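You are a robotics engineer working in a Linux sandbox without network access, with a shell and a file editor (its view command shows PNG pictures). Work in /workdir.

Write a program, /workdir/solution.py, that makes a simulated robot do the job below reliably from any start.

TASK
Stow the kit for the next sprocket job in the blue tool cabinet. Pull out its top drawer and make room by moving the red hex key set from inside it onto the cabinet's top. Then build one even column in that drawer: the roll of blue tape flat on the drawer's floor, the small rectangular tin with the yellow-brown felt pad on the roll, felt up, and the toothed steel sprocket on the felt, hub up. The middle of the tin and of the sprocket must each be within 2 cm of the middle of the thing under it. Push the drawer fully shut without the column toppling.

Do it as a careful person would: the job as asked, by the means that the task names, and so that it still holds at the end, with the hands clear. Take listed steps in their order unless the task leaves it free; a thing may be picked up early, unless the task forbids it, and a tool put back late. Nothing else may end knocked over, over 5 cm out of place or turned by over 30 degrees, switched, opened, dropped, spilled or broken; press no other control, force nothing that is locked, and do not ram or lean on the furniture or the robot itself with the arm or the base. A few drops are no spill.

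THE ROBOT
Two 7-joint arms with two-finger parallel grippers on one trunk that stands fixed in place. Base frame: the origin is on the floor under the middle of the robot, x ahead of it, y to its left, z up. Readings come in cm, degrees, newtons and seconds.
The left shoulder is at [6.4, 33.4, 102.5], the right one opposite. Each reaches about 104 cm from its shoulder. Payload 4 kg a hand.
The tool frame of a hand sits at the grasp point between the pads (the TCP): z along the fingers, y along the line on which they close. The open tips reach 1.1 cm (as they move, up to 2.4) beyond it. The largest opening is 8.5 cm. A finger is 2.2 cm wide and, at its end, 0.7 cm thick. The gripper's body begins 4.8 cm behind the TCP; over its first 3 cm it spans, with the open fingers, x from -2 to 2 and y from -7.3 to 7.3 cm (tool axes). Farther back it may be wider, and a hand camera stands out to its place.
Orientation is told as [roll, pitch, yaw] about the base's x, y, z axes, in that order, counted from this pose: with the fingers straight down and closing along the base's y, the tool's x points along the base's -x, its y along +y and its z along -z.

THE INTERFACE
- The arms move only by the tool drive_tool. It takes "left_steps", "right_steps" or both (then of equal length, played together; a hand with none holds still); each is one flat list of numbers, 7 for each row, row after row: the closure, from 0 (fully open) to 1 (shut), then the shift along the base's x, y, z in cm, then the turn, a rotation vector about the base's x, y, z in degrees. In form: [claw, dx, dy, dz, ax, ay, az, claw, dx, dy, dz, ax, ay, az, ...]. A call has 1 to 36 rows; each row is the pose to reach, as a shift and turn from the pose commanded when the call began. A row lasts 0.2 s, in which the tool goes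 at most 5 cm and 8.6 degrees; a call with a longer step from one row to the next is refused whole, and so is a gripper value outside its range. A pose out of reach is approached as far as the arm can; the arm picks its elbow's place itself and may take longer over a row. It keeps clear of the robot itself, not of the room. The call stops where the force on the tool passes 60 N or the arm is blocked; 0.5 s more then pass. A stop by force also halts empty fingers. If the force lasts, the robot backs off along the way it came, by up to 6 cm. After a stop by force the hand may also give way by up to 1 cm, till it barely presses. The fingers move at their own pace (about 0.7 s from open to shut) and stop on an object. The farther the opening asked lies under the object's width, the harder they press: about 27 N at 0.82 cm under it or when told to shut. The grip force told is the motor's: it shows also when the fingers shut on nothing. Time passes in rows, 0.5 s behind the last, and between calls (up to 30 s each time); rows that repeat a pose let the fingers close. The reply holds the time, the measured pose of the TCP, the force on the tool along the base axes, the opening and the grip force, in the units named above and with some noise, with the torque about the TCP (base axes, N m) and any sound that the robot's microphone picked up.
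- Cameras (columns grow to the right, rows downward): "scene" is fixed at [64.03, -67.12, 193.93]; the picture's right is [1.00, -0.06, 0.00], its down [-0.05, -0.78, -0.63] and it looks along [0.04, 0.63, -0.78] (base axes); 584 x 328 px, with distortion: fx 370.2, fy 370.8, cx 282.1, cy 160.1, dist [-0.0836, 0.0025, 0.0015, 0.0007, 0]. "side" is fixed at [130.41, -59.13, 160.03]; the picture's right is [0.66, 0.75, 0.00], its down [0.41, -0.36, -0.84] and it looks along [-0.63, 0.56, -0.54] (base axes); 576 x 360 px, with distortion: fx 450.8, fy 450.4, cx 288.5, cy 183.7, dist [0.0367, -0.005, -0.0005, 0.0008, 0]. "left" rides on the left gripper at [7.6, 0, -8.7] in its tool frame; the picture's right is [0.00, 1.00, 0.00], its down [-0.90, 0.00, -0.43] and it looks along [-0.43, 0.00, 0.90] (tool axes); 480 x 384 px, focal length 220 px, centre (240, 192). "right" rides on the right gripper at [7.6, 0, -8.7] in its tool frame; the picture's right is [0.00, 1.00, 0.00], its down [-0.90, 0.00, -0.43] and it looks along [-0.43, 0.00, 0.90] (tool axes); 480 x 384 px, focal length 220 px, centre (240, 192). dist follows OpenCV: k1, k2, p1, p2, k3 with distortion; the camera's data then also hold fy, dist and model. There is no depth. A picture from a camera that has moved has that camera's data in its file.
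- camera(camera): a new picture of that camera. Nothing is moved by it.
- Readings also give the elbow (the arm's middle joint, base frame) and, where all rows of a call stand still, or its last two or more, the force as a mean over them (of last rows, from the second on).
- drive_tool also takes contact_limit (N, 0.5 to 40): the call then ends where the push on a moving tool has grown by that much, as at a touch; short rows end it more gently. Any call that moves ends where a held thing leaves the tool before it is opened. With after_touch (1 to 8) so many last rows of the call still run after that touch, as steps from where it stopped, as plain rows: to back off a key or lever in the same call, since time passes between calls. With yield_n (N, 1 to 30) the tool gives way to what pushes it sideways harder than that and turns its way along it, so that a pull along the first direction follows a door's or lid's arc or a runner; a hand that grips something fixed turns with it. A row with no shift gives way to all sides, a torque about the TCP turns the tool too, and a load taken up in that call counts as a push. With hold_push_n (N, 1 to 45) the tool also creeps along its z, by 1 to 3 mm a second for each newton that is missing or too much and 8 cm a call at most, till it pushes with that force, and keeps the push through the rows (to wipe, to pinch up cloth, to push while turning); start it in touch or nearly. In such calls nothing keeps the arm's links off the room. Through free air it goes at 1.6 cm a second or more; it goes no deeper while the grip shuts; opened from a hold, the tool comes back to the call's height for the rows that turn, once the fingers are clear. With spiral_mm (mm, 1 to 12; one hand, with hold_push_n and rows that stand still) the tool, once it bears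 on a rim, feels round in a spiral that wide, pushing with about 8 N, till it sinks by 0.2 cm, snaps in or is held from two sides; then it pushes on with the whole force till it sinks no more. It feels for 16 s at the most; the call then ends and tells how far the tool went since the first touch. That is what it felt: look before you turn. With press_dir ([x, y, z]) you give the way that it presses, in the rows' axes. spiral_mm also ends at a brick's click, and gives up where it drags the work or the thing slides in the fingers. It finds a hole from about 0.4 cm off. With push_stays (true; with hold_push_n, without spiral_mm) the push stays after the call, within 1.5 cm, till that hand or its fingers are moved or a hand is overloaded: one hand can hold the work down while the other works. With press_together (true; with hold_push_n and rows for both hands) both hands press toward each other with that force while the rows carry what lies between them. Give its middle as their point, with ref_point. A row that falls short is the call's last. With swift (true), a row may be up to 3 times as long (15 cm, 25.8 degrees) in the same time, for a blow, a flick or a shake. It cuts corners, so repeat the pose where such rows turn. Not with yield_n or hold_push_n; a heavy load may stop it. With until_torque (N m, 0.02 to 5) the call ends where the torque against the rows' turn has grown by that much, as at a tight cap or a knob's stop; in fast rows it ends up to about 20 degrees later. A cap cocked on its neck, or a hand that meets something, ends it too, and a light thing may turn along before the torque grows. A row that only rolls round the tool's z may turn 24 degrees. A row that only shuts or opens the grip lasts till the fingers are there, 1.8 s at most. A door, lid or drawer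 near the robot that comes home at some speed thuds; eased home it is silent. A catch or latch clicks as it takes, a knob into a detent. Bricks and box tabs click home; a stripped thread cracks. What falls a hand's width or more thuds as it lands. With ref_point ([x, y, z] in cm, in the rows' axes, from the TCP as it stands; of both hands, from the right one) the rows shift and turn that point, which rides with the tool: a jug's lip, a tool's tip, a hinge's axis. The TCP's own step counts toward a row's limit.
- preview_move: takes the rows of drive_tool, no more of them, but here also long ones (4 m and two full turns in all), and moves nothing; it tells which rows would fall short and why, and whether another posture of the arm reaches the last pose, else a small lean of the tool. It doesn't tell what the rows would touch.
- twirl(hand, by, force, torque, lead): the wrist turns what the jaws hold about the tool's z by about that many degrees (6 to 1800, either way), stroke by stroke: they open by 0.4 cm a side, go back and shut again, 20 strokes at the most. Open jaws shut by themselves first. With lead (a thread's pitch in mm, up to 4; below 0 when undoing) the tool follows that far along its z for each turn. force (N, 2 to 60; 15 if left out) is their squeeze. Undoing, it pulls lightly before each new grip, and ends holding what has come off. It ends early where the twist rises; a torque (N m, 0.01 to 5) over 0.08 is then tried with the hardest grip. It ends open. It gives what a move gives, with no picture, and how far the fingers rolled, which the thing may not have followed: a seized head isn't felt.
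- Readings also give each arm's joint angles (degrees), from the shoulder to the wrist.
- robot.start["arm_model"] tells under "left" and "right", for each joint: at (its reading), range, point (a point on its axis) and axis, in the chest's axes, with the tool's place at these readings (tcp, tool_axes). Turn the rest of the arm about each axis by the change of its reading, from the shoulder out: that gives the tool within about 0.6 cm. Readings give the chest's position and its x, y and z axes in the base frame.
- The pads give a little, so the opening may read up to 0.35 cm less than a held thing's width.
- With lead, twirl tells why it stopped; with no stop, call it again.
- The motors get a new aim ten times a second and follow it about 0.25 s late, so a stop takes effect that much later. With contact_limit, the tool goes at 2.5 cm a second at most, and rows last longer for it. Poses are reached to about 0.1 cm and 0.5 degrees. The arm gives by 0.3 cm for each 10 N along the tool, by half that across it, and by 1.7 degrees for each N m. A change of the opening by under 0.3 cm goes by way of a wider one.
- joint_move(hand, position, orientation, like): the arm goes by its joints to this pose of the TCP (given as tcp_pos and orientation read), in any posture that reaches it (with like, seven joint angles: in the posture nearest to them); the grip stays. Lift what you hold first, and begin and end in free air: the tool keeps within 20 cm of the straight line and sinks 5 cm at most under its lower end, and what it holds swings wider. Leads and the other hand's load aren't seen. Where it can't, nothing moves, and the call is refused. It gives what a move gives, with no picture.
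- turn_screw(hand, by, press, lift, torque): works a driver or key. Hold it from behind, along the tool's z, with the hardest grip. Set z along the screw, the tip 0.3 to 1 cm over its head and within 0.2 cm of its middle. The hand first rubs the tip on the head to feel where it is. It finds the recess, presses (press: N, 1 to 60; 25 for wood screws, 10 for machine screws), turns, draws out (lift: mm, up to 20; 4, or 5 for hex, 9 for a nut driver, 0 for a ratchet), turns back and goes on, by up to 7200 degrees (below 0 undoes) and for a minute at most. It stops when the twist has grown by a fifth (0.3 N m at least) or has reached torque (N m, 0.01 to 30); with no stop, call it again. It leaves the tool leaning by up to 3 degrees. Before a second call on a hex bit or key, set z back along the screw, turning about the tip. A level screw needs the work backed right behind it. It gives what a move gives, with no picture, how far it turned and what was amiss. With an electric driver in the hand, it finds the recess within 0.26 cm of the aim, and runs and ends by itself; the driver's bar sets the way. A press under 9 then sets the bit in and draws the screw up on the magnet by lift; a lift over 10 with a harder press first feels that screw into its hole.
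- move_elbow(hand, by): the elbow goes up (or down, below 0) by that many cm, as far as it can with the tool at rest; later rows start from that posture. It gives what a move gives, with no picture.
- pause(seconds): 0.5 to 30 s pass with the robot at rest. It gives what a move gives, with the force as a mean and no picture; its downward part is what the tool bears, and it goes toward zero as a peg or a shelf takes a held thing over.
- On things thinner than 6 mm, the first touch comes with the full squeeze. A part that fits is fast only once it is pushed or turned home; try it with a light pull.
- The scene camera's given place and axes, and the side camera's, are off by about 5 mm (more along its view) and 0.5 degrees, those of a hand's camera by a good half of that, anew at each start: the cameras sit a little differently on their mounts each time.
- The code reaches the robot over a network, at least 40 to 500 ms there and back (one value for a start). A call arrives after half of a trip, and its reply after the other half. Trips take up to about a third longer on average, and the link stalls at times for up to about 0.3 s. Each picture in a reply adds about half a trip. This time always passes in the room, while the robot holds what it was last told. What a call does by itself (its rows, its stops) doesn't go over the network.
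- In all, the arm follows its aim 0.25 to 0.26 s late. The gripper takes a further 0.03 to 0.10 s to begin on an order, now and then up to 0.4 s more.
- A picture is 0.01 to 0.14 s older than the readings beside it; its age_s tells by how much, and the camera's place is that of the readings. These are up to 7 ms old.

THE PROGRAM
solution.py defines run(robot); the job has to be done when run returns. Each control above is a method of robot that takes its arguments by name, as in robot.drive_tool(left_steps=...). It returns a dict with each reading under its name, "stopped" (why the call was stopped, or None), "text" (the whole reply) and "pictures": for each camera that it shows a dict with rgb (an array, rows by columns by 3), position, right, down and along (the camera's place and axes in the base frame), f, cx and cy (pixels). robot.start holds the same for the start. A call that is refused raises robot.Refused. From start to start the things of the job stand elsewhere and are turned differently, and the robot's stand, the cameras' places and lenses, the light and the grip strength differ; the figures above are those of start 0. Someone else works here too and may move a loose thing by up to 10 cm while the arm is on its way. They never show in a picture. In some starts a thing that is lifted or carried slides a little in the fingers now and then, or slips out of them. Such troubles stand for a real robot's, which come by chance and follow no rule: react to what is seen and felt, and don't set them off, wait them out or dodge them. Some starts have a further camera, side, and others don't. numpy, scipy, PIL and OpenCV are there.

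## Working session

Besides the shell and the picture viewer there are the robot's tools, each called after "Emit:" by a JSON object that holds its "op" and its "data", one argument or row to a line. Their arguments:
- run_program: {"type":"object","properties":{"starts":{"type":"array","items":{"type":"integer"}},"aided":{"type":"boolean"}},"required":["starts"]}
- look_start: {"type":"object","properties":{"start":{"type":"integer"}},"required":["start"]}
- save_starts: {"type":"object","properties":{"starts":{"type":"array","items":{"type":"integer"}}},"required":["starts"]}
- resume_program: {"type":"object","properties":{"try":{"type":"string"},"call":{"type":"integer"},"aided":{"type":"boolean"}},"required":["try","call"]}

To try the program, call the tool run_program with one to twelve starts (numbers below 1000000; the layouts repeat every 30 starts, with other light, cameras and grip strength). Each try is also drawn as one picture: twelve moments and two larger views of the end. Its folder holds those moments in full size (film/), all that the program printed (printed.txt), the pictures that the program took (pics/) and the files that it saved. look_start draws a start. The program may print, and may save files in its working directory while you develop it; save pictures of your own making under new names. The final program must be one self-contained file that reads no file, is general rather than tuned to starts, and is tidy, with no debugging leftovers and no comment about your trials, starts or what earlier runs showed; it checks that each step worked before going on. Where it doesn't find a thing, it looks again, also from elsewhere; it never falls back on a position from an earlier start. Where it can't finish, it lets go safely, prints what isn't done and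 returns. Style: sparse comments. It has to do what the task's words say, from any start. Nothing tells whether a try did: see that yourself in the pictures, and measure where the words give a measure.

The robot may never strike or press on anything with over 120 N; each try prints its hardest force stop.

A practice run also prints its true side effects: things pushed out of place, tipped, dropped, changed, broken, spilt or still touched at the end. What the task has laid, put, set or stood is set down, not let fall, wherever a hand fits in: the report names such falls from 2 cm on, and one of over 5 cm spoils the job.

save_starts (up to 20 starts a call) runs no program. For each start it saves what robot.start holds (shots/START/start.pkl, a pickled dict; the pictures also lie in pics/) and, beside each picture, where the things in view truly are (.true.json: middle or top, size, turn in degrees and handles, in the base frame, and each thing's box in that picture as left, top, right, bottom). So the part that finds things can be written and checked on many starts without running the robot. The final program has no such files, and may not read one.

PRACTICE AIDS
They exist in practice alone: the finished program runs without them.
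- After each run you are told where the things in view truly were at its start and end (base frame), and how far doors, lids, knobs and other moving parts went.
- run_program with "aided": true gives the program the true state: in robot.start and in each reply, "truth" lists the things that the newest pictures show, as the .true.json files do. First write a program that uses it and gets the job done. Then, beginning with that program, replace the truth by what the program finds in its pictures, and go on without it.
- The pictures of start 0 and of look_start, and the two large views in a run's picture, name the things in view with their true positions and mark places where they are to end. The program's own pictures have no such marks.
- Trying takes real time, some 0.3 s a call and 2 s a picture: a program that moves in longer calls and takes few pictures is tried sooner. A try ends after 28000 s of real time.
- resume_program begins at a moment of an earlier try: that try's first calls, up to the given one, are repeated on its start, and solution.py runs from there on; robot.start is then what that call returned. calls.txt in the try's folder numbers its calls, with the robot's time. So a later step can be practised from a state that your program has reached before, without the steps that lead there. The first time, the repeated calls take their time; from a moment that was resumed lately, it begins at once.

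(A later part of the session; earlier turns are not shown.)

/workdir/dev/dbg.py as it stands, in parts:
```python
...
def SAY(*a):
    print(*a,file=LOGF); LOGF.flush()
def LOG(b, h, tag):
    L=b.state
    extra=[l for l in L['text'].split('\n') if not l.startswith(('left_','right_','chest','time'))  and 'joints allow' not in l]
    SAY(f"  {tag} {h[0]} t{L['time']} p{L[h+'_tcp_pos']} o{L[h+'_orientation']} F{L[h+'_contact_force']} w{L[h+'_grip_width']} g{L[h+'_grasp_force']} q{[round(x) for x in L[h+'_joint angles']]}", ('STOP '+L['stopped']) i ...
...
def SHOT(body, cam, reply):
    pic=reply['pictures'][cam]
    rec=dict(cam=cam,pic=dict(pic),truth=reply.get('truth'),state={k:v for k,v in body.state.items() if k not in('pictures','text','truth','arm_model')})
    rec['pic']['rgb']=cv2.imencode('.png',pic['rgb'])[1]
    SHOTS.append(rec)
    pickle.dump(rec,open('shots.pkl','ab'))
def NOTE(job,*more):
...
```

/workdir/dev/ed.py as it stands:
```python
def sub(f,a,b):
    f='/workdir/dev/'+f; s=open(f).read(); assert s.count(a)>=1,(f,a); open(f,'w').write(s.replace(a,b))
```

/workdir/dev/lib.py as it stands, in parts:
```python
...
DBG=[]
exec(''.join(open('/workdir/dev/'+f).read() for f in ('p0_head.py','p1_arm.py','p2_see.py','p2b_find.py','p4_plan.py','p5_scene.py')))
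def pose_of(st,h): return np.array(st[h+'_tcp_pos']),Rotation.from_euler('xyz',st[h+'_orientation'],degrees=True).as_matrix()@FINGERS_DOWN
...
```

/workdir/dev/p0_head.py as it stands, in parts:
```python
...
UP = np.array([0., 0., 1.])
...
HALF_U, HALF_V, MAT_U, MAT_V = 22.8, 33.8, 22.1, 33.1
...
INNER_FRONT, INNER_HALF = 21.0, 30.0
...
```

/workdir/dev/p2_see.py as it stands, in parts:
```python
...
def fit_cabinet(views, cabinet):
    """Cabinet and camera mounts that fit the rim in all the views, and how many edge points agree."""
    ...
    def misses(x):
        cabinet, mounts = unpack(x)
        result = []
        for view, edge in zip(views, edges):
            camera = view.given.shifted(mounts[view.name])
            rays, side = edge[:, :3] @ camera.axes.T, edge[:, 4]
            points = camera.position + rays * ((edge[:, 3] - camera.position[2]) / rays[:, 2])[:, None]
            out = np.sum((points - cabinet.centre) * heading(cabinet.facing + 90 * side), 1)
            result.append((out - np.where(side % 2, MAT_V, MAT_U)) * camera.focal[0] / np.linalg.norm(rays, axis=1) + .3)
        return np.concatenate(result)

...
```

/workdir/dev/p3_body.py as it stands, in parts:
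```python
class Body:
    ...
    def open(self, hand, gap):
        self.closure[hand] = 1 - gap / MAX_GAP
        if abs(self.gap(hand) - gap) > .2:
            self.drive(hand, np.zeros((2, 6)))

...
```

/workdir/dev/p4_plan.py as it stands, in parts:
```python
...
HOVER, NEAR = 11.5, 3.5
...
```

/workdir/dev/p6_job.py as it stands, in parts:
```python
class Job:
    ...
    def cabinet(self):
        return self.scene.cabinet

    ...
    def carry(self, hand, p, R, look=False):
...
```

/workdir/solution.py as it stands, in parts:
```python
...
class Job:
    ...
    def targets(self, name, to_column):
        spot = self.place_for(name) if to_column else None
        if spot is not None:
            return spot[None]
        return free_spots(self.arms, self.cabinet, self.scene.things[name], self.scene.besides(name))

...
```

```bash
cd /workdir/dev && cat p3_body.py p4_plan.py p5_scene.py
```

```text
class Body:
    """The robot's controls, with the newest readings."""

    def __init__(self, robot):
        self.robot, self.state = robot, robot.start
        self.arms = {hand: Arm(robot.start, hand) for hand in HANDS}
        self.aim = {hand: self.pose(hand) for hand in HANDS}
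        self.closure = {hand: float(np.clip(1 - self.gap(hand) / MAX_GAP, 0, 1)) for hand in HANDS}

    def pose(self, hand):
        R = Rotation.from_euler('xyz', self.state[f'{hand}_orientation'], degrees=True).as_matrix()
        return np.array(self.state[f'{hand}_tcp_pos']), R @ FINGERS_DOWN

    def joints(self, hand):
        return np.array(self.state[f'{hand}_joint angles'])

    def gap(self, hand):
        return self.state[f'{hand}_grip_width']

    def force(self, hand):
        return np.array(self.state[f'{hand}_contact_force'])

    def drive(self, hand, rows, **options):
        steps = [float(x) for row in rows for x in (self.closure[hand], *row)]
        self.state = self.robot.drive_tool(**{f'{hand}_steps': steps}, **options)
        p, R = self.aim[hand]
        p, R = p + rows[-1, :3], turn(rows[-1, 3:]) @ R
        astray = np.linalg.norm(p - self.pose(hand)[0]) > .7 + np.linalg.norm(self.force(hand)) / 10
        self.aim[hand] = self.pose(hand) if self.state['stopped'] or astray else (p, R)
        LOG(self, hand, 'drive')
        return self.state['stopped']

    def move(self, hand, p, R=None, speed=16., eased=True, **options):
        """Straight move, in as many calls as it takes. Tells why it stopped, if it did."""
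        while True:
            p0, R0 = self.aim[hand]
            whole = np.r_[p - p0, np.zeros(3) if R is None else turn_between(R0, R)]
            rows = max(np.linalg.norm(whole[:3]) / (.2 * speed), np.linalg.norm(whole[3:]) / 8.)
            rows = max(1, int(np.ceil(rows * (np.pi / 2 if eased else 1))))
            calls = int(np.ceil(rows / 34))
            shares = np.linspace(0, 1, int(np.ceil(rows / calls)) + 1)[1:]
            if eased:
                shares = (1 - np.cos(np.pi * shares)) / 2
            stopped = self.drive(hand, np.r_[shares, 1.][:, None] * whole / calls, **options)
            if stopped or calls == 1:
                return stopped

    def reach(self, hand, p, R=None, **options):
        """A move through free air, which has to arrive."""
        for _ in range(2):
            stopped = self.move(hand, p, R, **options)
            if np.linalg.norm(self.pose(hand)[0] - p) < 1:
                return
            if stopped:
                break
        raise Trouble(f'the {hand} hand did not arrive ({stopped or "out of reach"})')

    def feel(self, hand, p, limit, speed=1.5):
        """Creep toward p; true if something was touched on the way."""
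        return bool(self.move(hand, p, speed=speed, eased=False, contact_limit=limit))

    def open(self, hand, gap):
        self.closure[hand] = 1 - gap / MAX_GAP
        if abs(self.gap(hand) - gap) > .2:
            self.drive(hand, np.zeros((2, 6)))

    def shut(self, hand):
        self.closure[hand] = 1.
        self.drive(hand, np.zeros((4, 6)))
        return self.gap(hand)

    def swing(self, hand, q, depth=0):
        """Joint move to the posture q, in halves if the robot will not take it whole."""
        p, R, _, _ = self.arms[hand].forward(q)
        angles = Rotation.from_matrix(R[0] @ FINGERS_DOWN).as_euler('xyz', degrees=True)
        try:
            self.state = self.robot.joint_move(hand=hand, position=p[0].tolist(), orientation=angles.tolist(),
                                               like=q.tolist())
            self.aim[hand] = self.pose(hand) if self.state['stopped'] else (p[0], R[0])
            LOG(self, hand, 'swing')
        except self.robot.Refused as refusal:
            SAY('REFUSED', refusal)
            if depth == 2:
                raise Trouble(f'the {hand} arm cannot change its posture ({refusal})')
            self.swing(hand, (self.joints(hand) + q) / 2, depth + 1)
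            self.swing(hand, q, depth + 1)
        if self.state['stopped']:
            raise Trouble(f'the {hand} arm was stopped ({self.state["stopped"]})')

    def picture(self, camera):
        reply = self.robot.camera(camera=camera)
        SHOT(self, camera, reply)
        return reply['pictures'][camera]


SAFE_Z = 108.        # a hand changes posture no lower than this
CARRY_Z = 100.7      # underside of a carried thing
HOVER, NEAR = 11.5, 3.5
FIRST_PULL, HANDLE_GAP, FRONT_GAP, PUSH_GAP = 9., 6., 8., 2.
FRONT_MIDDLE, FRONT_WIDTH, FRONT_Z = (INNER_FRONT + LIP_U) / 2, LIP_U - INNER_FRONT, 92.6
PUSH_U = LIP_U + 1.1  # the TCP when the side of the fingers touches the lip


@dataclass
class Plan:
    hand: str
    posture: np.ndarray
    p: np.ndarray
    R: np.ndarray
    merit: float
    target: np.ndarray = None
    shown: np.ndarray = None


def best_plan(plans, what):
    plans = [plan for plan in plans if np.isfinite(plan.merit)]
    if not plans:
        raise Trouble(f'no arm can {what}')
    return max(plans, key=lambda plan: plan.merit)


def likeness(p, R, earlier, scale):
    """How much the poses resemble those of the earlier plans."""
    return sum(np.exp(-np.sum((p - plan.p) ** 2, 1) / scale ** 2 - np.sum(turn_between(R, plan.R) ** 2, 1) / 900)
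               for plan in earlier)


def hover_over(p, R):
    return p + HOVER * (UP - .6 * R[..., 2] * [1, 1, 0])


def lifted(p, z):
    p = np.array(p, float)
    p[..., 2] = np.maximum(p[..., 2], z)
    return p


def in_sight(eye, clear, cabinet, p, R, points):
    """How well the hand's camera shows each point, from each pose of the hand."""
    lens = p + R @ eye.position
    local = (points - p[:, None]) @ R
    rays = points - lens[:, None]
    depth = np.maximum((local - eye.position) @ eye.axes[:, 2], 1)
    steepness = -rays[..., 2] / np.linalg.norm(rays, axis=-1)
    sharp = ramp(eye.focal[0] / depth * steepness, 2.5, 4.2) * ramp(steepness, .5, .7)
    return eye.look_up(clear, local) * sharp * cabinet.shows(points, lens[:, None])


def plan_look(arms, eyes, cabinet, things, points, wanted, earlier):
    """A new pose from which a hand's camera shows as many of the wanted points as it can."""
    middle = np.average(points, 0, wanted)
    aims = middle + np.array([(0, 0, 0), (9, 9, 0), (9, -9, 0), (-9, 9, 0), (-9, -9, 0)])
    aim, yaw, tilt, distance = choices(range(len(aims)), np.arange(0, 360, 30), (-20, 0, 20, 40), (22, 31, 40))
    R = top_down(yaw, tilt)
    plans = []
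    for hand, eye in eyes.items():
        p = lifted(aims[aim.astype(int)] - distance[:, None] * R[..., 2] - R @ eye.position, SAFE_Z)
        trial = Trial(arms[hand], arms[hand].posture(p, R), cabinet, things).go(p, R, MAX_GAP)
        clear = cv2.erode(eye.unhidden(hand_solids(MAX_GAP)), np.ones((41, 41)), borderValue=0)
        shown = in_sight(eye, clear, cabinet, p, R, points)
        merit = np.where(trial.room > 2, trial.merit(), -np.inf) + 4 * shown @ wanted / wanted.sum()
        merit -= likeness(p, R, earlier, 8.)
        i = np.argmax(merit)
        plans.append(Plan(hand, trial.first[i], p[i], R[i], merit[i], shown=shown[i]))
    return best_plan(plans, 'get a view of the cabinet')


def plan_handle(arms, cabinet, failed):
    """A level pinch on the handle's lip, for the first stretch of the pull."""
    v, yaw, roll, flip = choices(np.linspace(-25, 25, 11), (-40, -30, -15, 0, 15, 30, 40), (-1, 1), (0, 1))
    z = heading(cabinet.facing + 180 + yaw)
    R = tool_frame(z, roll[:, None] * UP)
    p = cabinet.at(cabinet.pulled + LIP_U + .3, v, LIP_Z)
    pulled = replace(cabinet, pulled=FIRST_PULL)
    end = p + (FIRST_PULL - cabinet.pulled) * cabinet.out
    plans = []
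    for hand, arm in arms.items():
        start = lifted(p - 5 * z, SAFE_Z)
        trial = Trial(arm, arm.posture(start, R, flip), cabinet).go(start, R, MAX_GAP)
        trial.go(p - 5 * z, R, HANDLE_GAP, 2).go(p, R, HANDLE_GAP).go(end, R, HANDLE_GAP, 1, pulled)
        trial.go(end - 5 * z, R, HANDLE_GAP, 1, pulled).go(lifted(end - 5 * z, SAFE_Z), R, HANDLE_GAP, 2, pulled)
        merit = trial.merit() - (yaw / 60) ** 2 - np.abs(v) / 150 - np.abs(trial.first[:, 4:7:2]).sum(1) / 3000
        merit -= likeness(p, R, failed, 6.)
        i = np.argmax(merit)
        plans.append(Plan(hand, trial.first[i], p[i], R[i], merit[i]))
    return best_plan(plans, 'reach the handle')


def plan_slide(arms, cabinet, things, failed, push):
    """Fingers down at the drawer's front: clamped on it to pull it out, or side-on against the lip to push it in."""
    v, about, tilt = choices(np.linspace(-24, 24, 13), (0, 180) if push else (-90, 90), (0, 15, 30))
    R = top_down(cabinet.facing + about, tilt)
    gap, to = (PUSH_GAP, 0.) if push else (FRONT_GAP, cabinet.free_pull())
    p = cabinet.at(cabinet.pulled + (PUSH_U if push else FRONT_MIDDLE), v, FRONT_Z)
    lead = 2.5 * cabinet.out * push
    plans = []
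    for hand, arm in arms.items():
        start = lifted(p + lead, SAFE_Z)
        trial = Trial(arm, arm.posture(start, R), cabinet, things).go(start, R, gap).go(p + lead, R, gap, 2)
        for pulled in np.linspace(cabinet.pulled, to, 5)[1:]:
            moved = replace(cabinet, pulled=pulled)
            end = p + (pulled - cabinet.pulled) * cabinet.out
            trial.go(end, R, gap, 1, moved)
        trial.go(lifted(end + lead, SAFE_Z), R, gap, 2, moved)
        merit = trial.merit() - tilt / 40 - np.abs(v) / 100 - likeness(p, R, failed, 6.)
        i = np.argmax(merit)
        plans.append(Plan(hand, trial.first[i], p[i], R[i], merit[i]))
    return best_plan(plans, 'reach the front of the drawer')


def grasps(thing):
    """TCP poses that take the thing, and how awkward each is."""
    kind = thing.kind
    round_about, tilts = np.arange(0, 360, 15), (-15, 0, 15, 25, 35, 45)
    if thing.name == TAPE:
        yaw, tilt, side = choices(round_about, tilts, (-1, 1))
        shift, awkward = TAPE_WALL_MIDDLE * side[:, None] * heading(yaw - 90), 0
    elif thing.name == SPROCKET:
        yaw, tilt = choices(round_about, tilts)
        shift, awkward = 0, 0
    else:
        yaw, tilt, along = choices((thing.yaw, thing.yaw + 180), tilts, (-1.5, 0, 1.5))
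        shift, awkward = along[:, None] * heading(yaw), np.abs(along) / 5
    R, t = top_down(yaw, tilt), np.radians(tilt)[:, None]
    pad = thing.pos + shift + (kind.tips + np.cos(t) + 1.1 * np.abs(np.sin(t))) * UP
    return pad - (tip_reach(kind.grip) - 1) * R[..., 2], R, awkward + np.abs(tilt) / 50


def set_downs(trial, thing, p, R, targets):
    """Ways to set down, level, a thing that is held at the poses p, R: which hold, where, TCP pose, and merit."""
    gap = thing.kind.gap
    hold, goal, spin = choices(range(len(p)), range(len(targets)), np.arange(-160, 161, 20))
    hold, goal = hold.astype(int), targets[goal.astype(int)]
    spun = turn(spin[:, None] * UP)
    p, R = goal + (spun @ (p[hold] - thing.pos)[..., None])[..., 0], spun @ R[hold]
    trial = trial.subset(hold).go(p + (CARRY_Z - goal[:, 2:]) * UP, R, gap, 4)
    trial.go(p, R, gap, 2).go(lifted(hover_over(p, R), SAFE_Z), R, MAX_GAP, 2)
    return hold, goal, p, R, trial.merit() - np.abs(spin) / 500 - flat_distance(goal, thing.pos) / 300


def plan_transfer(arms, cabinet, thing, others, targets, failed):
    """The best way to take the thing so that it can be set down at one of the targets."""
    gap = thing.kind.gap
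    p, R, awkward = grasps(thing)
    awkward = awkward + likeness(p, R, failed, 2.)
    sheltered = thing.in_drawer and cabinet.local(solid(thing))[:, 0].min() < HALF_U + .8
    plans = []
    for hand, arm in {} if sheltered else arms.items():
        hover = hover_over(p, R)
        trial = Trial(arm, arm.posture(lifted(hover, SAFE_Z), R), cabinet, others)
        trial.go(lifted(hover, SAFE_Z), R, MAX_GAP).go(hover, R, MAX_GAP).go(p + NEAR * UP, R, MAX_GAP).go(p, R, gap)
        trial.go(p + (CARRY_Z - thing.pos[2]) * UP, R, gap, 2)
        merit = trial.merit() - awkward
        short = np.array([i for i in np.argsort(-merit)[:14] if np.isfinite(merit[i])], int)
        if len(short):
            hold, _, _, _, merit = set_downs(trial.subset(short), thing, p[short], R[short], targets)
            merit -= awkward[short[hold]]
            i = short[hold[np.argmax(merit)]]
            plans.append(Plan(hand, trial.first[i], p[i], R[i], merit.max()))
    return best_plan(plans, f'carry the {thing.name}')


def plan_set_down(hand, trial, thing, p, R, targets):
    _, goal, p, R, merit = set_downs(trial, thing, p[None], R[None], targets)
    i = np.argmax(merit)
    return best_plan([Plan(hand, None, p[i], R[i], merit[i], goal[i])], f'set down the {thing.name}')


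def plan_peek(trial, eye, clear, plan):
    """Where, on the way to setting a thing down, the hand's camera sees past it to the target."""
    cabinet = trial.cabinet
    way, distance = choices(np.arange(0, 360, 30), (0, 5, 9, 13))
    shift = distance[:, None] * heading(way)
    over = plan.p + (CARRY_Z - plan.target[2]) * UP
    R = np.broadcast_to(plan.R, (len(way), 3, 3))
    trial = trial.subset(np.zeros(len(way), int)).go(over + shift, R, MAX_GAP, 4).go(over, R, MAX_GAP)
    u, v, _ = cabinet.local(plan.target + shift).T
    above = (np.abs(v) < INNER_HALF - 5) & (u > 6 - HALF_U) & (u < cabinet.pulled + INNER_FRONT - 6)
    shown = in_sight(eye, clear, cabinet, over + shift, R, plan.target + 4.5 * heading(np.arange(0, 360, 20)))
    merit = np.where(above, trial.merit() / 4 + np.minimum(shown.mean(1), .8) - distance / 50, -np.inf)
    return over + shift[np.argmax(merit)]


def room_at(spots, thing, others):
    """The gap that the thing would have to the nearest of the others at its level."""
    gaps = [flat_distance(spots, other.pos) - other.kind.radius - thing.kind.radius
            for other in others if other.in_drawer == (spots[..., 2].min() < FRONT_TOP)]
    return np.min(gaps + [np.full(spots.shape[:-1], 10.)], 0)


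def strain_at(spots, arms):
    return np.maximum(np.min([flat_distance(spots, arm.shoulder) for arm in arms.values()], 0) - 50, 0) / 2


def plan_drag(arms, cabinet, thing, others, failed):
    """Shut fingertips on top of a thing that cannot be taken where it is, to draw it into the open."""
    kind = thing.kind
    way, distance = choices(np.arange(0, 360, 20), (5, 9, 13))
    shifts = distance[:, None] * heading(way)
    u, v, _ = cabinet.local(thing.pos + shifts).T
    back, front, side = (HALF_U, cabinet.pulled + INNER_FRONT, INNER_HALF) if thing.in_drawer else (-MAT_U, MAT_U, MAT_V)
    margin = np.minimum.reduce([u - back, front - u, side - np.abs(v)])
    passing = room_at(thing.pos + np.linspace(.3, 1, 5)[:, None, None] * shifts, thing, others).min(0)
    worth = np.minimum(room_at(thing.pos + shifts, thing, others), margin - 4) - strain_at(thing.pos + shifts, arms)
    free = (margin > kind.radius + .5) & (passing > min(room_at(thing.pos, thing, others), .5))
    shifts = shifts[[i for i in np.argsort(distance / 6 - worth) if free[i]][:3]]

    spots = {TAPE: TAPE_WALL_MIDDLE * heading(np.arange(0, 360, 45)), SPROCKET: np.zeros((1, 3))}.get(
        thing.name, np.array([-3., 0, 3.])[:, None] * heading(thing.yaw))
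    spot, shift, yaw, tilt = choices(range(len(spots)), range(len(shifts)), np.arange(0, 360, 20), (0, 20, 35, 50))
    spot, shift = spots[spot.astype(int)], shifts[shift.astype(int)]
    R = top_down(yaw, tilt)
    z = R[..., 2]
    p = thing.pos + spot + (kind.height + 1.1 * np.sin(np.radians(tilt)))[:, None] * UP - tip_reach(0) * z
    plans = []
    for hand, arm in arms.items() if len(shifts) else ():
        start = lifted(p - 9 * z, SAFE_Z)
        trial = Trial(arm, arm.posture(start, R), cabinet, others).go(start, R, 0).go(p - 9 * z, R, 0)
        trial.go(p, R, 0, 3).go(p + shift, R, 0, 2).go(p + shift - 4 * z, R, 0)
        trial.go(lifted(p + shift - 4 * z, SAFE_Z), R, 0, 2)
        merit = trial.merit() - tilt / 100 - np.linalg.norm(spot, axis=1) / 10 - likeness(p, R, failed, 2.)
        i = np.argmax(merit)
        plans.append(Plan(hand, trial.first[i], p[i], R[i], merit[i], p[i] + shift[i]))
    return best_plan(plans, f'get at the {thing.name}')


def parked(arm, cabinet):
    """A posture with the hand up and out to the side."""
    outward = np.sign(arm.shoulder[1])
    swing, radius = choices((85, 70, 100, 55), (30, 25))
    p = lifted(arm.shoulder + radius[:, None] * heading(outward * swing), 119.)
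    R = top_down(outward * swing, np.full(len(p), 10.))
    trial = Trial(arm, arm.posture(p, R), cabinet).go(p, R, MAX_GAP)
    return trial.first[np.argmax(trial.merit() - np.arange(len(p)) / 50)]


def column_spot(arms, cabinet):
    """A place on the open drawer's floor, clear of its walls and handy for both arms."""
    spots = cabinet.at((HALF_U + INNER_FRONT + cabinet.pulled) / 2 + 1, np.linspace(-14, 14, 15), FLOOR_Z)
    strain = sum((flat_distance(spots, arm.shoulder) - 45) ** 2 for arm in arms.values())
    return spots[np.argmin(strain)]


def free_spots(arms, cabinet, thing, others, count=6):
    """Places on the cabinet's top in easy reach, with room all round."""
    spots = cabinet.at(*choices(np.arange(-12, 12.1, 2), np.arange(-23, 23.1, 2)), TOP_Z)
    room = room_at(spots, thing, others)
    merit = np.where(room > 2, room - strain_at(spots, arms) - flat_distance(spots, thing.pos) / 30, -np.inf)
    found = []
    while len(found) < count and np.isfinite(merit.max()):
        found.append(spots[np.argmax(merit)])
        merit[flat_distance(spots, found[-1]) < 5] = -np.inf
    if not found:
        raise Trouble('no room is left on the top of the cabinet')
    return np.array(found)


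def overlap(a, b):
    """Whether the two things would take up the same space."""
    cores = [min(kind.half or [kind.radius]) for kind in (a.kind, b.kind)]
    return flat_distance(a.pos, b.pos) < sum(cores) - 2.5 and min(a.top[2], b.top[2]) > max(a.pos[2], b.pos[2]) + 1


class Scene:
    """What is known of the cabinet and the things, kept up to date from the pictures of the hands."""

    def __init__(self, cabinet):
        self.cabinet, self.things, self.others = cabinet, {}, []
        self.last_in_drawer = {KEYS: True}

    def forget(self, name):
        if name in self.things:
            self.last_in_drawer[name] = self.things.pop(name).in_drawer

    def besides(self, name=None, places=()):
        """Everything but the named thing and what it rests on at these places."""
        return [thing for thing in (*self.things.values(), *self.others) if thing.name != name and not any(
            flat_distance(thing.pos, place) < 5 and thing.top[2] < place[2] + .3 for place in places)]

    def covers(self, name, z):
        return [thing for thing in self.besides(name) if thing.top[2] > z + KINDS[name].face + .5]

    def areas(self):
        """Middle and half size of the surfaces that things may lie on."""
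        cabinet = self.cabinet
        areas = [(cabinet.at(1, 0, TOP_Z), (MAT_U - .5, MAT_V - 1.5))]
        if cabinet.pulled > FIRST_PULL + 1:
            back, front = HALF_U - 7, cabinet.pulled + INNER_FRONT - 1.5
            areas.append((cabinet.at((back + front) / 2, 0, FLOOR_Z), ((front - back) / 2, INNER_HALF - 1.5)))
        return areas

    def slide(self, pulled):
        for name, thing in self.things.items():
            if thing.in_drawer:
                self.things[name] = replace(thing, pos=thing.pos + (pulled - self.cabinet.pulled) * self.cabinet.out)
        self.cabinet.pulled = pulled

    def notice(self, view, held=None):
        """Look for the missing things, and check from the top down those that the view should show."""
        known = sorted(self.things.values(), key=lambda thing: -thing.top[2])
        for name in (*COLUMN, KEYS):
            if name not in self.things:
                self.seek(view, name)
        for thing in known:
            name, covers = thing.name, self.covers(thing.name, thing.pos[2])
            patch = Patch(view, self.cabinet, thing.pos + KINDS[name].face * UP, (0, 0), .2, covers)
            if patch.slant() > 1.3 or patch.best(thing, [thing.yaw], True).seen < .4:
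                continue
            found = follow(view, self.cabinet, thing, covers)
            if found.match > PLAIN_MATCH and found.seen > .3:
                self.things[name] = found
            elif name != held:
                self.forget(name)
                self.seek(view, name)
        self.others = strangers(view, self.cabinet, list(self.things.values()), self.others)

    def seek(self, view, name):
        """Search the surfaces, the tops of the known things, and the heights of a pile in the drawer."""
        areas = self.areas()
        places = [(*area, 1.) for area in areas]
        places += [(thing.top, (thing.kind.radius + 1,) * 2, 1.) for thing in self.things.values()]
        if name in COLUMN and self.last_in_drawer.get(name):
            heights = np.cumsum([KINDS[below].height for below in COLUMN[:COLUMN.index(name)]])
            places += [(middle + height * UP, half, .9) for middle, half in areas[1:] for height in heights]
        best = 0, None
        for middle, half, trust in places:
            covers = [thing for thing in self.covers(name, middle[2]) if thing.name != OTHER]
            found = detect(view, self.cabinet, name, middle, half, covers)
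            inside = (np.abs(self.cabinet.local(found.pos) - self.cabinet.local(middle))[:2] < np.add(half, 1)).all()
            possible = inside and not any(overlap(found, thing) for thing in self.things.values())
            if possible and found.match > PLAIN_MATCH and found.seen > .55 and trust * found.match > best[0]:
                best = trust * found.match, found
        if best[1]:
            self.things[name] = best[1]
            self.others = [thing for thing in self.others if room_at(thing.pos, thing, best[1:]) > 0]
```

```bash
cd /workdir/dev && cat p6_job.py; cat dbg.py
```

```text
class Job:
    def __init__(self, robot):
        self.body = Body(robot)
        self.arms = self.body.arms
        self.given_eyes = {hand: Camera.of(robot.start['pictures'][hand]).seen_from(*self.body.pose(hand))
                           for hand in HANDS}
        self.eyes, self.mounts = dict(self.given_eyes), {}
        self.scene = None
        self.active = set(HANDS)  # the hands that are not parked
        self.hold = None          # hand, name, and the thing's place and heading in the tool frame
        self.viewpoints = []      # plans of the looks so far
        self.failed = []          # plans that did not work
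        self.misses = Counter()   # grips that failed in a row, for each thing
        self.unsettled = {KEYS}   # things that have yet to be set down by hand
        self.steps_done = 0

    @property
    def cabinet(self):
        return self.scene.cabinet

    def run(self):
        self.find_cabinet()
        for _ in range(3):
            self.open_drawer()
            self.arrange()
            if self.shut_drawer():
                return
        raise Trouble('the drawer does not shut')

    # Moving about

    def rise(self, hand):
        p, _ = self.body.aim[hand]
        if p[2] < SAFE_Z - .5:
            self.body.reach(hand, lifted(p, SAFE_Z))

    def park(self, hand):
        if hand in self.active:
            self.rise(hand)
            self.body.swing(hand, parked(self.arms[hand], self.cabinet))
            self.active.discard(hand)

    def begin(self, plan, gap=MAX_GAP):
        for hand in self.active - {plan.hand}:
            self.park(hand)
        self.rise(plan.hand)
        self.active.add(plan.hand)
        self.body.swing(plan.hand, plan.posture)
        self.body.open(plan.hand, gap)
        return plan.hand

    def trial(self, hand, obstacles):
        return Trial(self.arms[hand], [self.body.joints(hand)], self.cabinet, obstacles)

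    # Looking

    def view(self, name, picture=None):
        clear = self.eyes[name].unhidden(hand_solids(self.body.gap(name))) if name in HANDS else None
        view = View(name, picture or self.body.picture(name), clear)
        view.camera = view.given.shifted(self.mounts.get(name, np.zeros(6)))
        return view

    def look(self, hand):
        self.scene.notice(self.view(hand), self.hold and self.hold[1])
        NOTE(self)

    def survey(self, areas, hands):
        """Bring a camera to one new pose after another over the areas; tells the hand and the share still unseen."""
        points = np.concatenate([middle + 2 * UP + np.outer(a, self.cabinet.out) + np.outer(b, self.cabinet.side)
                                 for middle, half in areas
                                 for a, b in [choices(*(np.arange(3 - h, h - 2.9, 4.) for h in half))]])
        wanted = np.ones(len(points))
        for allowed in hands:
            plan = plan_look(self.arms, {hand: self.eyes[hand] for hand in allowed}, self.cabinet,
                             self.scene.besides(), points, wanted, self.viewpoints)
            self.viewpoints.append(plan)
            wanted *= 1 - .95 * plan.shown
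            yield self.begin(plan), wanted.mean()

    def locate(self, name):
        """Look for the thing on the top and in the drawer, first where it was last."""
        areas = self.scene.areas()
        for where in (areas[::-1] if self.scene.last_in_drawer.get(name) else areas) * 2:
            for hand, unseen in self.survey([where], [HANDS] * 4):
                self.look(hand)
                if name in self.scene.things or self.next_move()[0] != name:
                    return
                if unseen < .03:
                    break
        raise Trouble(f'the {name} is nowhere to be seen')

    def find_cabinet(self):
        """Find the cabinet, how the cameras sit on the hands, and what stands on the top."""
        pictures = self.body.state['pictures']
        views = [self.view(name, picture) for name, picture in pictures.items()]
        for lean in (0, 15, 15):
            if lean:
                for hand in HANDS:
                    p, R = self.body.aim[hand]
                    self.body.reach(hand, p + [3, 0, 4], turn([0, -lean, 0]) @ R)
                views = [self.view(name) for name in pictures]
            cabinet, _, support = fit_cabinet(views, rough_cabinet(views))
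            if support > 80:
                break
        else:
            raise Trouble('the cabinet is nowhere to be seen')
        self.scene = Scene(cabinet)
        close = []
        for hand, unseen in self.survey(self.scene.areas(), [HANDS[:1], HANDS[1:], HANDS, HANDS]):
            close.append(self.view(hand))
            if len(close) > 1 and unseen < .08:
                break
        self.scene.cabinet, self.mounts, support = fit_cabinet(views + close, cabinet)
        self.eyes = {hand: eye.shifted(self.mounts[hand]) for hand, eye in self.given_eyes.items()}
        for view in close:
            self.scene.notice(view)
        NOTE(self, support)

    # The drawer

    def open_drawer(self):
        for _ in range(5):
            if self.cabinet.pulled < FIRST_PULL - .5:
                self.pull_by_handle()
            elif self.cabinet.pulled < self.cabinet.free_pull() - 2:
                self.pull_by_front()
            else:
                return
        raise Trouble('the drawer does not come out')

    def pull(self, plan, to, width):
        """Shut the fingers on the drawer and draw it out, as far as it follows them."""
        body, hand, out = self.body, plan.hand, self.cabinet.out
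        if abs(body.shut(hand) - width) < .8:
            start, way = body.aim[hand][0], to - self.cabinet.pulled
            if not body.move(hand, start + max(way - 2, 0) * out, speed=7):
                body.feel(hand, start + way * out, 15, speed=2.5)
            self.scene.slide(self.cabinet.pulled + (body.aim[hand][0] - start) @ out)
        if self.cabinet.pulled < to - .5:
            self.failed.append(plan)

    def pull_by_handle(self):
        plan = plan_handle(self.arms, self.cabinet, self.failed)
        hand, back = self.begin(plan, HANDLE_GAP), -5 * plan.R[:, 2]
        self.body.reach(hand, plan.p + back, plan.R)
        self.body.feel(hand, plan.p, 8, speed=2.5)
        self.pull(plan, FIRST_PULL, LIP_HEIGHT)
        self.body.open(hand, HANDLE_GAP)
        self.body.reach(hand, self.body.aim[hand][0] + back)

    def pull_by_front(self):
        plan = plan_slide(self.arms, self.cabinet, self.scene.besides(), self.failed, push=False)
        hand = self.begin(plan, FRONT_GAP)
        self.body.reach(hand, plan.p + NEAR * UP, plan.R)
        self.body.feel(hand, plan.p, 6, speed=2.5)
        self.pull(plan, self.cabinet.free_pull(), FRONT_WIDTH)
        self.body.open(hand, FRONT_GAP)

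    def shut_drawer(self):
        """Ease the drawer home after a last look at the column; true if it went all the way."""
        body, cabinet = self.body, self.cabinet
        on_top = [thing for thing in self.scene.besides() if not thing.in_drawer]
        plan = plan_slide(self.arms, cabinet, on_top, self.failed, push=True)
        hand, home = self.begin(plan, PUSH_GAP), plan.p - cabinet.pulled * cabinet.out
        self.look(hand)
        if self.next_move()[0]:
            return False
        body.reach(hand, plan.p + 2.5 * cabinet.out, plan.R)
        resting = body.force(hand)
        body.move(hand, plan.p - cabinet.out, speed=2.5)
        met = body.feel(hand, home + 3 * cabinet.out, 18, speed=2.5)
        for depth in (1.4, 2.2):
            met = met or body.feel(hand, home - depth * cabinet.out, 20, speed=1.2)
            met = met or (body.force(hand) - resting) @ cabinet.out > 14
        self.scene.slide(max((body.pose(hand)[0] - home) @ cabinet.out, 0))
        SAY('shut', met, (body.pose(hand)[0] - home) @ cabinet.out)
        body.reach(hand, body.aim[hand][0] + 2.5 * cabinet.out)
        return met and cabinet.pulled < .7

    # The things

    def place_for(self, name):
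        """Where the thing belongs in the column, or None while what goes under it is not in its place."""
        spot = column_spot(self.arms, self.cabinet)
        for below in COLUMN[:COLUMN.index(name)]:
            thing = self.scene.things.get(below)
            if thing is None or not self.is_at(thing, spot):
                return None
            spot = thing.top
        return spot

    def is_at(self, thing, spot):
        near = flat_distance(thing.pos, spot) < (5 if thing.name == TAPE else 1)
        return near and abs(thing.pos[2] - spot[2]) < .5 and thing.name not in self.unsettled

    def next_move(self):
        """The thing to move next, and whether it goes into the column rather than onto the top."""
        things = self.scene.things
        if KEYS not in things or KEYS in self.unsettled or abs(things[KEYS].pos[2] - TOP_Z) > .5:
            return KEYS, False
        for i, name in enumerate(COLUMN):
            if name in things and self.is_at(things[name], self.place_for(name)):
                continue
            in_the_way = [other for other in things.values()
                          if other.name in COLUMN[i + 1:] and abs(other.pos[2] - TOP_Z) > .5]
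            return (max(in_the_way, key=lambda other: other.pos[2]).name, False) if in_the_way else (name, True)
        return None, False

    def arrange(self):
        """Move one thing after another till the key set is on the top and the column stands."""
        last = 'things keep ending up out of place'
        for _ in range(32):
            name, to_column = self.next_move()
            self.steps_done = {KEYS: 1, None: 3}.get(name, 2)
            if name is None:
                return
            SAY('MOVE', (name, to_column))
            if name not in self.scene.things:
                self.locate(name)
                continue
            try:
                self.shift(name, to_column)
            except Trouble as trouble:
                SAY('TROUBLE', trouble)
                last = trouble
                if not self.hold:
                    self.scene.forget(name)
                self.let_go()
        raise Trouble(last)

    def targets(self, name, to_column):
        spot = self.place_for(name) if to_column else None
        if spot is not None:
            return spot[None]
        return free_spots(self.arms, self.cabinet, self.scene.things[name], self.scene.besides(name))

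    def shift(self, name, to_column):
        thing, targets = self.scene.things[name], self.targets(name, to_column)
        obstacles = self.scene.besides(name, [thing.pos, *targets])
        plan = None
        if self.misses[name] < 2:
            with suppress(Trouble):
                plan = plan_transfer(self.arms, self.cabinet, thing, obstacles, targets, self.failed)
        if plan is None:
            self.misses[name] = 0
            self.drag(thing)
        elif self.take(plan, thing):
            self.put(plan.hand, name, to_column)

    def unmoved(self, thing):
        """The thing as just seen, provided it still lies about where it did."""
        now = self.scene.things.get(thing.name)
        if now and np.linalg.norm(now.pos - thing.pos) < 1.2 and abs(wrap(now.yaw - thing.yaw, 180)) < 7:
            return now

    def drag(self, thing):
        body = self.body
        plan = plan_drag(self.arms, self.cabinet, thing, self.scene.besides(thing.name, [thing.pos]), self.failed)
        SAY('DRAG', plan)
        hand, z = self.begin(plan), plan.R[:, 2]
        self.look(hand)
        now = self.unmoved(thing)
        if now:
            p = plan.p + now.pos - thing.pos
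            self.failed.append(plan)
            body.open(hand, 0)
            body.reach(hand, p - 9 * z, plan.R)
            body.reach(hand, p - 2.5 * z)
            if body.feel(hand, p + 2.5 * z, 2, speed=1):
                body.move(hand, body.aim[hand][0] + plan.target - plan.p, speed=3, eased=False, hold_push_n=4,
                          press_dir=[0, 0, -1])
            body.move(hand, body.aim[hand][0] - 4 * z)
            self.rise(hand)
            body.open(hand, MAX_GAP)
            self.scene.forget(thing.name)
            self.look(hand)

    def take(self, plan, planned):
        """Grip the thing, following it by eye on the way down; false if it has gone elsewhere or was missed."""
        body, name, kind = self.body, planned.name, planned.kind
        SAY('TAKE', plan.hand, round(plan.merit, 2), 'tilt', np.degrees(np.arccos(-plan.R[2, 2])).round())
        hand, p, R = self.begin(plan), plan.p, plan.R
        hover = hover_over(p, R)
        for stand_off in (hover - p, NEAR * UP):
            body.reach(hand, p + stand_off, R)
            self.look(hand)
            thing = self.unmoved(planned)
            if not thing:
                SAY('GONE')
                body.reach(hand, hover)
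                return False
            spin = turn(wrap(thing.yaw - planned.yaw, 180) * UP)
            p, R = thing.pos + spin @ (plan.p - planned.pos), spin @ plan.R
        if self.trial(hand, self.scene.besides(name, [thing.pos])).go(p, R, kind.gap).room[0] > 0:
            body.reach(hand, p + NEAR * UP, R)
            body.open(hand, kind.gap)
            body.feel(hand, p, 5, speed=2)
            if body.aim[hand][0][2] < p[2] + .8 and abs(body.shut(hand) - kind.grip) < .7:
                self.note_hold(hand, thing)
                self.unsettled.add(name)
                self.misses[name] = 0
                return True
            body.open(hand, kind.gap)
        SAY('MISSED')
        self.failed.append(plan)
        self.misses[name] += 1
        self.scene.forget(name)
        self.withdraw(hand)
        return False

    def withdraw(self, hand):
        p, R = self.body.aim[hand]
        self.body.reach(hand, p + NEAR * UP, speed=8)
        self.body.open(hand, MAX_GAP)
        self.body.reach(hand, hover_over(p, R))
        self.look(hand)

    def note_hold(self, hand, thing):
        p, R = self.body.aim[hand]
        self.hold = hand, thing.name, (thing.pos - p) @ R, heading(thing.yaw) @ R

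    def held(self):
        """The held thing, where the hand has it now."""
        hand, name, offset, along = self.hold
        p, R = self.body.aim[hand]
        thing = self.scene.things[name]
        self.scene.things[name] = replace(thing, pos=p + R @ offset, yaw=azimuth(R @ along) if thing.kind.half else 0.)
        return self.scene.things[name]

    def still_holds(self):
        return self.body.gap(self.hold[0]) > self.held().kind.grip - 1

    def carry(self, hand, p, R, look=False):
        stopped = self.body.move(hand, p, R, speed=11)
        name = self.held().name
        if stopped or not self.still_holds():
            raise Trouble(f'the {name} did not arrive ({stopped or "it slipped"})')
        if look:
            self.look(hand)
            self.note_hold(hand, self.scene.things[name])

    def put(self, hand, name, to_column):
        """Carry the held thing to its place, after a look at that place, and set it down there."""
        body, scene = self.body, self.scene
        for _ in range(4):
            p, R = body.aim[hand]
            self.carry(hand, p + (CARRY_Z - self.held().pos[2]) * UP, R)
            p, R = body.aim[hand]
            targets = self.targets(name, to_column)
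            trial = self.trial(hand, scene.besides(name, targets))
            plan = plan_set_down(hand, trial, self.held(), p, R, targets)
            hidden = hand_solids(body.gap(hand)) + [(solid(self.held(), .2) - p) @ R]
            self.carry(hand, plan_peek(trial, self.eyes[hand], self.eyes[hand].unhidden(hidden), plan), plan.R, True)
            for height in (CARRY_Z - plan.target[2], NEAR, NEAR):
                target = self.checked(name, plan.target, to_column)
                if target is None:
                    break
                p = target - plan.R @ self.hold[2]
                self.carry(hand, p + height * UP, plan.R, look=height == NEAR and body.aim[hand][0][2] > p[2] + NEAR + .3)
            if target is not None and self.set_down(hand, p, target):
                return
        raise Trouble(f'the {name} found no place to rest')

    def checked(self, name, target, to_column):
        """The target as the newest pictures have it, or None if it has gone or is not free."""
        spot = self.place_for(name) if to_column and target[2] < TOP_Z else target
        if spot is not None and flat_distance(spot, target) < 1.5:
            others = [thing for thing in self.scene.besides(name) if thing.top[2] > spot[2] + .3]
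            if room_at(spot, self.scene.things[name], others) > 0:
                return spot

    def set_down(self, hand, p, target):
        body, name = self.body, self.hold[1]
        touched = body.feel(hand, p - 1.2 * UP, 3, speed=1.2)
        if touched and self.still_holds() and body.aim[hand][0][2] > p[2] + .5:
            body.feel(hand, p, 10, speed=1)
        SAY('SET', touched, body.aim[hand][0] - p)
        if not self.still_holds():
            raise Trouble(f'the {name} slipped')
        if not touched or body.aim[hand][0][2] > p[2] + 1.8:
            return False
        self.scene.things[name] = replace(self.held(), pos=target)
        self.unsettled.discard(name)
        self.hold = None
        body.open(hand, KINDS[name].gap)
        self.withdraw(hand)
        return True

    def let_go(self):
        """Set down whatever is still in a hand, right where it is, and lift the hands clear."""
        body = self.body
        if self.hold:
            hand, name = self.hold[:2]
            body.drive(hand, np.zeros((3, 6)))
            if self.still_holds():
                body.feel(hand, body.aim[hand][0] + (FLOOR_Z - 1 - self.held().pos[2]) * UP, 3, speed=2)
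            self.hold = None
            self.scene.forget(name)
            body.open(hand, KINDS[name].gap)
            self.withdraw(hand)
        for hand in self.active:
            if body.closure[hand] == 1:
                body.open(hand, FRONT_GAP)
            self.rise(hand)


STEPS = ('pull out the top drawer', 'move the hex key set onto the top', 'build the column', 'shut the drawer')


def run(robot):
    job = Job(robot)
    try:
        job.run()
    except (Trouble, robot.Refused) as trouble:
        print(f'Stopped: {trouble}.')
        print('Not done:', '; '.join(STEPS[job.steps_done:]))
    try:
        if job.scene:
            job.let_go()
            for hand in HANDS:
                job.park(hand)
    except (Trouble, robot.Refused) as trouble:
        print(f'The hands may not be clear: {trouble}.')
import pickle
SHOTS=[]
LOGF=open('log.txt','a')
def SAY(*a):
    print(*a,file=LOGF); LOGF.flush()
def LOG(b, h, tag):
    L=b.state
    extra=[l for l in L['text'].split('\n') if not l.startswith(('left_','right_','chest','time'))  and 'joints allow' not in l]
    SAY(f"  {tag} {h[0]} t{L['time']} p{L[h+'_tcp_pos']} o{L[h+'_orientation']} F{L[h+'_contact_force']} w{L[h+'_grip_width']} g{L[h+'_grasp_force']} q{[round(x) for x in L[h+'_joint angles']]}", ('STOP '+L['stopped']) if L['stopped'] else '', *[e for e in extra if not L['stopped'] or L['stopped'][:30] not in e])
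NAMES={'masking tape':TAPE,'oiled felt pad':TIN,'timing sprocket':SPROCKET,'hex key set':KEYS,'socket':OTHER}
def true_things(truth):
    return {NAMES[t['name']]:Thing(NAMES[t['name']],np.r_[t['centre'][:2],t['foot_top_z'][0]],t['yaw'],t['tilt']) for t in truth or [] if t['name'] in NAMES}
np.set_printoptions(precision=2,suppress=True,linewidth=200)
def SHOT(body, cam, reply):
    pic=reply['pictures'][cam]
    rec=dict(cam=cam,pic=dict(pic),truth=reply.get('truth'),state={k:v for k,v in body.state.items() if k not in('pictures','text','truth','arm_model')})
    rec['pic']['rgb']=cv2.imencode('.png',pic['rgb'])[1]
    SHOTS.append(rec)
    pickle.dump(rec,open('shots.pkl','ab'))
def NOTE(job,*more):
    import copy
    c=job.cabinet; T=true_things(SHOTS[-1]['truth']); o=f'LOOK {len(SHOTS)-1} '
    if more: SAY('CAB',c,more,job.mounts)
    for t in (*job.scene.things.values(),*job.scene.others):
        o+=f'| {t.name[:4]} {c.local(t.pos).round(1)} y{wrap(t.yaw-c.facing,180):.0f} m{t.match:.2f} s{t.seen:.2f} '
        if t.name in T and not (job.hold and job.hold[1]==t.name and 0): o+=f'E{np.linalg.norm(T[t.name].pos-t.pos):.1f} '+(f'TILT{T[t.name].match} ' if T[t.name].match>3 else '')
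    SAY(o)
    pickle.dump(dict(note=len(SHOTS)-1,cab=vars(c),mounts=job.mounts,hold=job.hold,things=[vars(t) for t in (*job.scene.things.values(),*job.scene.others)]),open('shots.pkl','ab'))
```

```bash
cd /workdir/dev && cp -r /workdir/dev /tmp/dev_backup_$(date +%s) 2>/dev/null; cat > /tmp/tidy.py <<'EOF'
import sys; sys.path.insert(0,'/workdir/dev')
from ed import sub
sub('p6_job.py', "self.scene.cabinet, self.mounts, support = fit_cabinet(views + close, cabinet)", "self.scene.cabinet, self.mounts, _ = fit_cabinet(views + close, cabinet)")
sub('p6_job.py', "NOTE(self, support)", "NOTE(self, 1)")
sub('p6_job.py', """                self.carry(hand, p + height * UP, plan.R, look=height == NEAR and body.aim[hand][0][2] > p[2] + NEAR + .3)
""", """                coming_down = height == NEAR and body.aim[hand][0][2] > p[2] + NEAR + .3
                self.carry(hand, p + height * UP, plan.R, look=coming_down)
""")
sub('p6_job.py', """    except (Trouble, robot.Refused) as trouble:
        print(f'Stopped: {trouble}.')""", """    except Exception as trouble:
        print(f'Stopped: {trouble}.')""")
sub('p6_job.py', """    except (Trouble, robot.Refused) as trouble:
        print(f'The hands may""", """    except Exception as trouble:
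        print(f'The hands may""")
sub('p2_see.py', """            result.append((out - np.where(side % 2, MAT_V, MAT_U)) * camera.focal[0] / np.linalg.norm(rays, axis=1) + .3)
""", """            pixels_per_cm = camera.focal[0] / np.linalg.norm(rays, axis=1)
            result.append((out - np.where(side % 2, MAT_V, MAT_U)) * pixels_per_cm + .3)
""")
sub('p4_plan.py', """    back, front, side = (HALF_U, cabinet.pulled + INNER_FRONT, INNER_HALF) if thing.in_drawer else (-MAT_U, MAT_U, MAT_V)
""", """    drawer = HALF_U, cabinet.pulled + INNER_FRONT, INNER_HALF
    back, front, side = drawer if thing.in_drawer else (-MAT_U, MAT_U, MAT_V)
""")
EOF
python3 /tmp/tidy.py
cat > build.sh <<'EOF'
#!/bin/bash
cd /workdir/dev
python3 - "$1" <<'PY'
import re, sys, ast
parts="p0_head.py p1_arm.py p2_see.py p2b_find.py p3_body.py p4_plan.py p5_scene.py p6_job.py".split()
text='\n\n\n'.join(open(p).read().strip('\n') for p in parts)+'\n'
if sys.argv[1]=='final':
    text=''.join(l for l in text.splitlines(True) if not re.match(r'\s*(SAY|NOTE|LOG|SHOT)\(',l))
else:
    text+='\n\n'+open('dbg.py').read()
ast.parse(text)
open('/workdir/solution.py','w').write(text)
print(len(text.splitlines()),'lines')
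PY
EOF
./build.sh final; awk 'length>120{print FILENAME": "FNR": "length}' ../solution.py; python3 -m pyflakes ../solution.py 2>&1 | head; python3 -m pycodestyle --max-line-length=120 ../solution.py 2>&1 | head; grep -nE 'SAY|NOTE|LOG|SHOT|open\(|pickle|truth' ../solution.py | grep -v 'body.open\|def open' | head
```

```text
1500 lines
python3.13: No module named pyflakes
python3.13: No module named pycodestyle
```

```bash
cd /workdir && cat > /tmp/lint.py <<'EOF'
import ast, collections, re
src=open('/workdir/solution.py').read()
t=ast.parse(src)
words=collections.Counter(re.findall(r'[A-Za-z_]\w*',src))
for n in ast.walk(t):
    if isinstance(n,(ast.FunctionDef,ast.ClassDef)) and words[n.name]<2: print('unused def',n.name)
for n in t.body:
    if isinstance(n,ast.Assign):
        for x in ast.walk(n.targets[0]):
            if isinstance(x,ast.Name) and words[x.id]<2: print('unused const',x.id)
    if isinstance(n,(ast.Import,ast.ImportFrom)):
        for a in n.names:
            nm=a.asname or a.name
            if words[nm]<2: print('unused import',nm)
for f in ast.walk(t):
    if isinstance(f,ast.FunctionDef):
        st={x.id for x in ast.walk(f) if isinstance(x,ast.Name) and isinstance(x.ctx,ast.Store)}|{a.arg for a in f.args.args}
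        ld={x.id for x in ast.walk(f) if isinstance(x,ast.Name) and isinstance(x.ctx,ast.Load)}
        u=st-ld-{'_','self'}
        if u: print(f.name,u)
attrs=collections.Counter(x.attr for x in ast.walk(t) if isinstance(x,ast.Attribute) and isinstance(x.ctx,ast.Load))
for x in ast.walk(t):
    if isinstance(x,ast.Attribute) and isinstance(x.ctx,ast.Store) and not attrs[x.attr]: print('attr never read',x.attr)
EOF
python3 /tmp/lint.py; grep -n '#' solution.py
```

```text
attr never read yellow
attr never read red
16:# The cabinet, in its own frame: u out of its front, v along the front, z up.
23:# Uprights of the robot's stand: x, y, radius, top.
144:    pos: np.ndarray    # middle of its underside
146:    match: float = 0.  # how well it fitted the picture
147:    seen: float = 0.   # the share of it that was in sight
167:    half: tuple = None  # half length and width, unless it is round
168:    colour: str = None  # what it is told by in a view
169:    face: float = 0.    # height of that over its underside
170:    grip: float = 0.    # width between the pads when held
171:    gap: float = 0.     # opening for taking and letting go
172:    tips: float = 0.    # height of the fingertips over its underside
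351:    axes: np.ndarray   # columns: right, down, along
744:SAFE_Z = 108.        # a hand changes posture no lower than this
745:CARRY_Z = 100.7      # underside of a carried thing
749:PUSH_U = LIP_U + 1.1  # the TCP when the side of the fingers touches the lip
1095:        self.active = set(HANDS)  # the hands that are not parked
1096:        self.hold = None          # hand, name, and the thing's place and heading in the tool frame
1097:        self.viewpoints = []      # plans of the looks so far
1098:        self.failed = []          # plans that did not work
1099:        self.misses = Counter()   # grips that failed in a row, for each thing
1100:        self.unsettled = {KEYS}   # things that have yet to be set down by hand
1116:    # Moving about
1141:    # Looking
1203:    # The drawer
1263:    # The things
```

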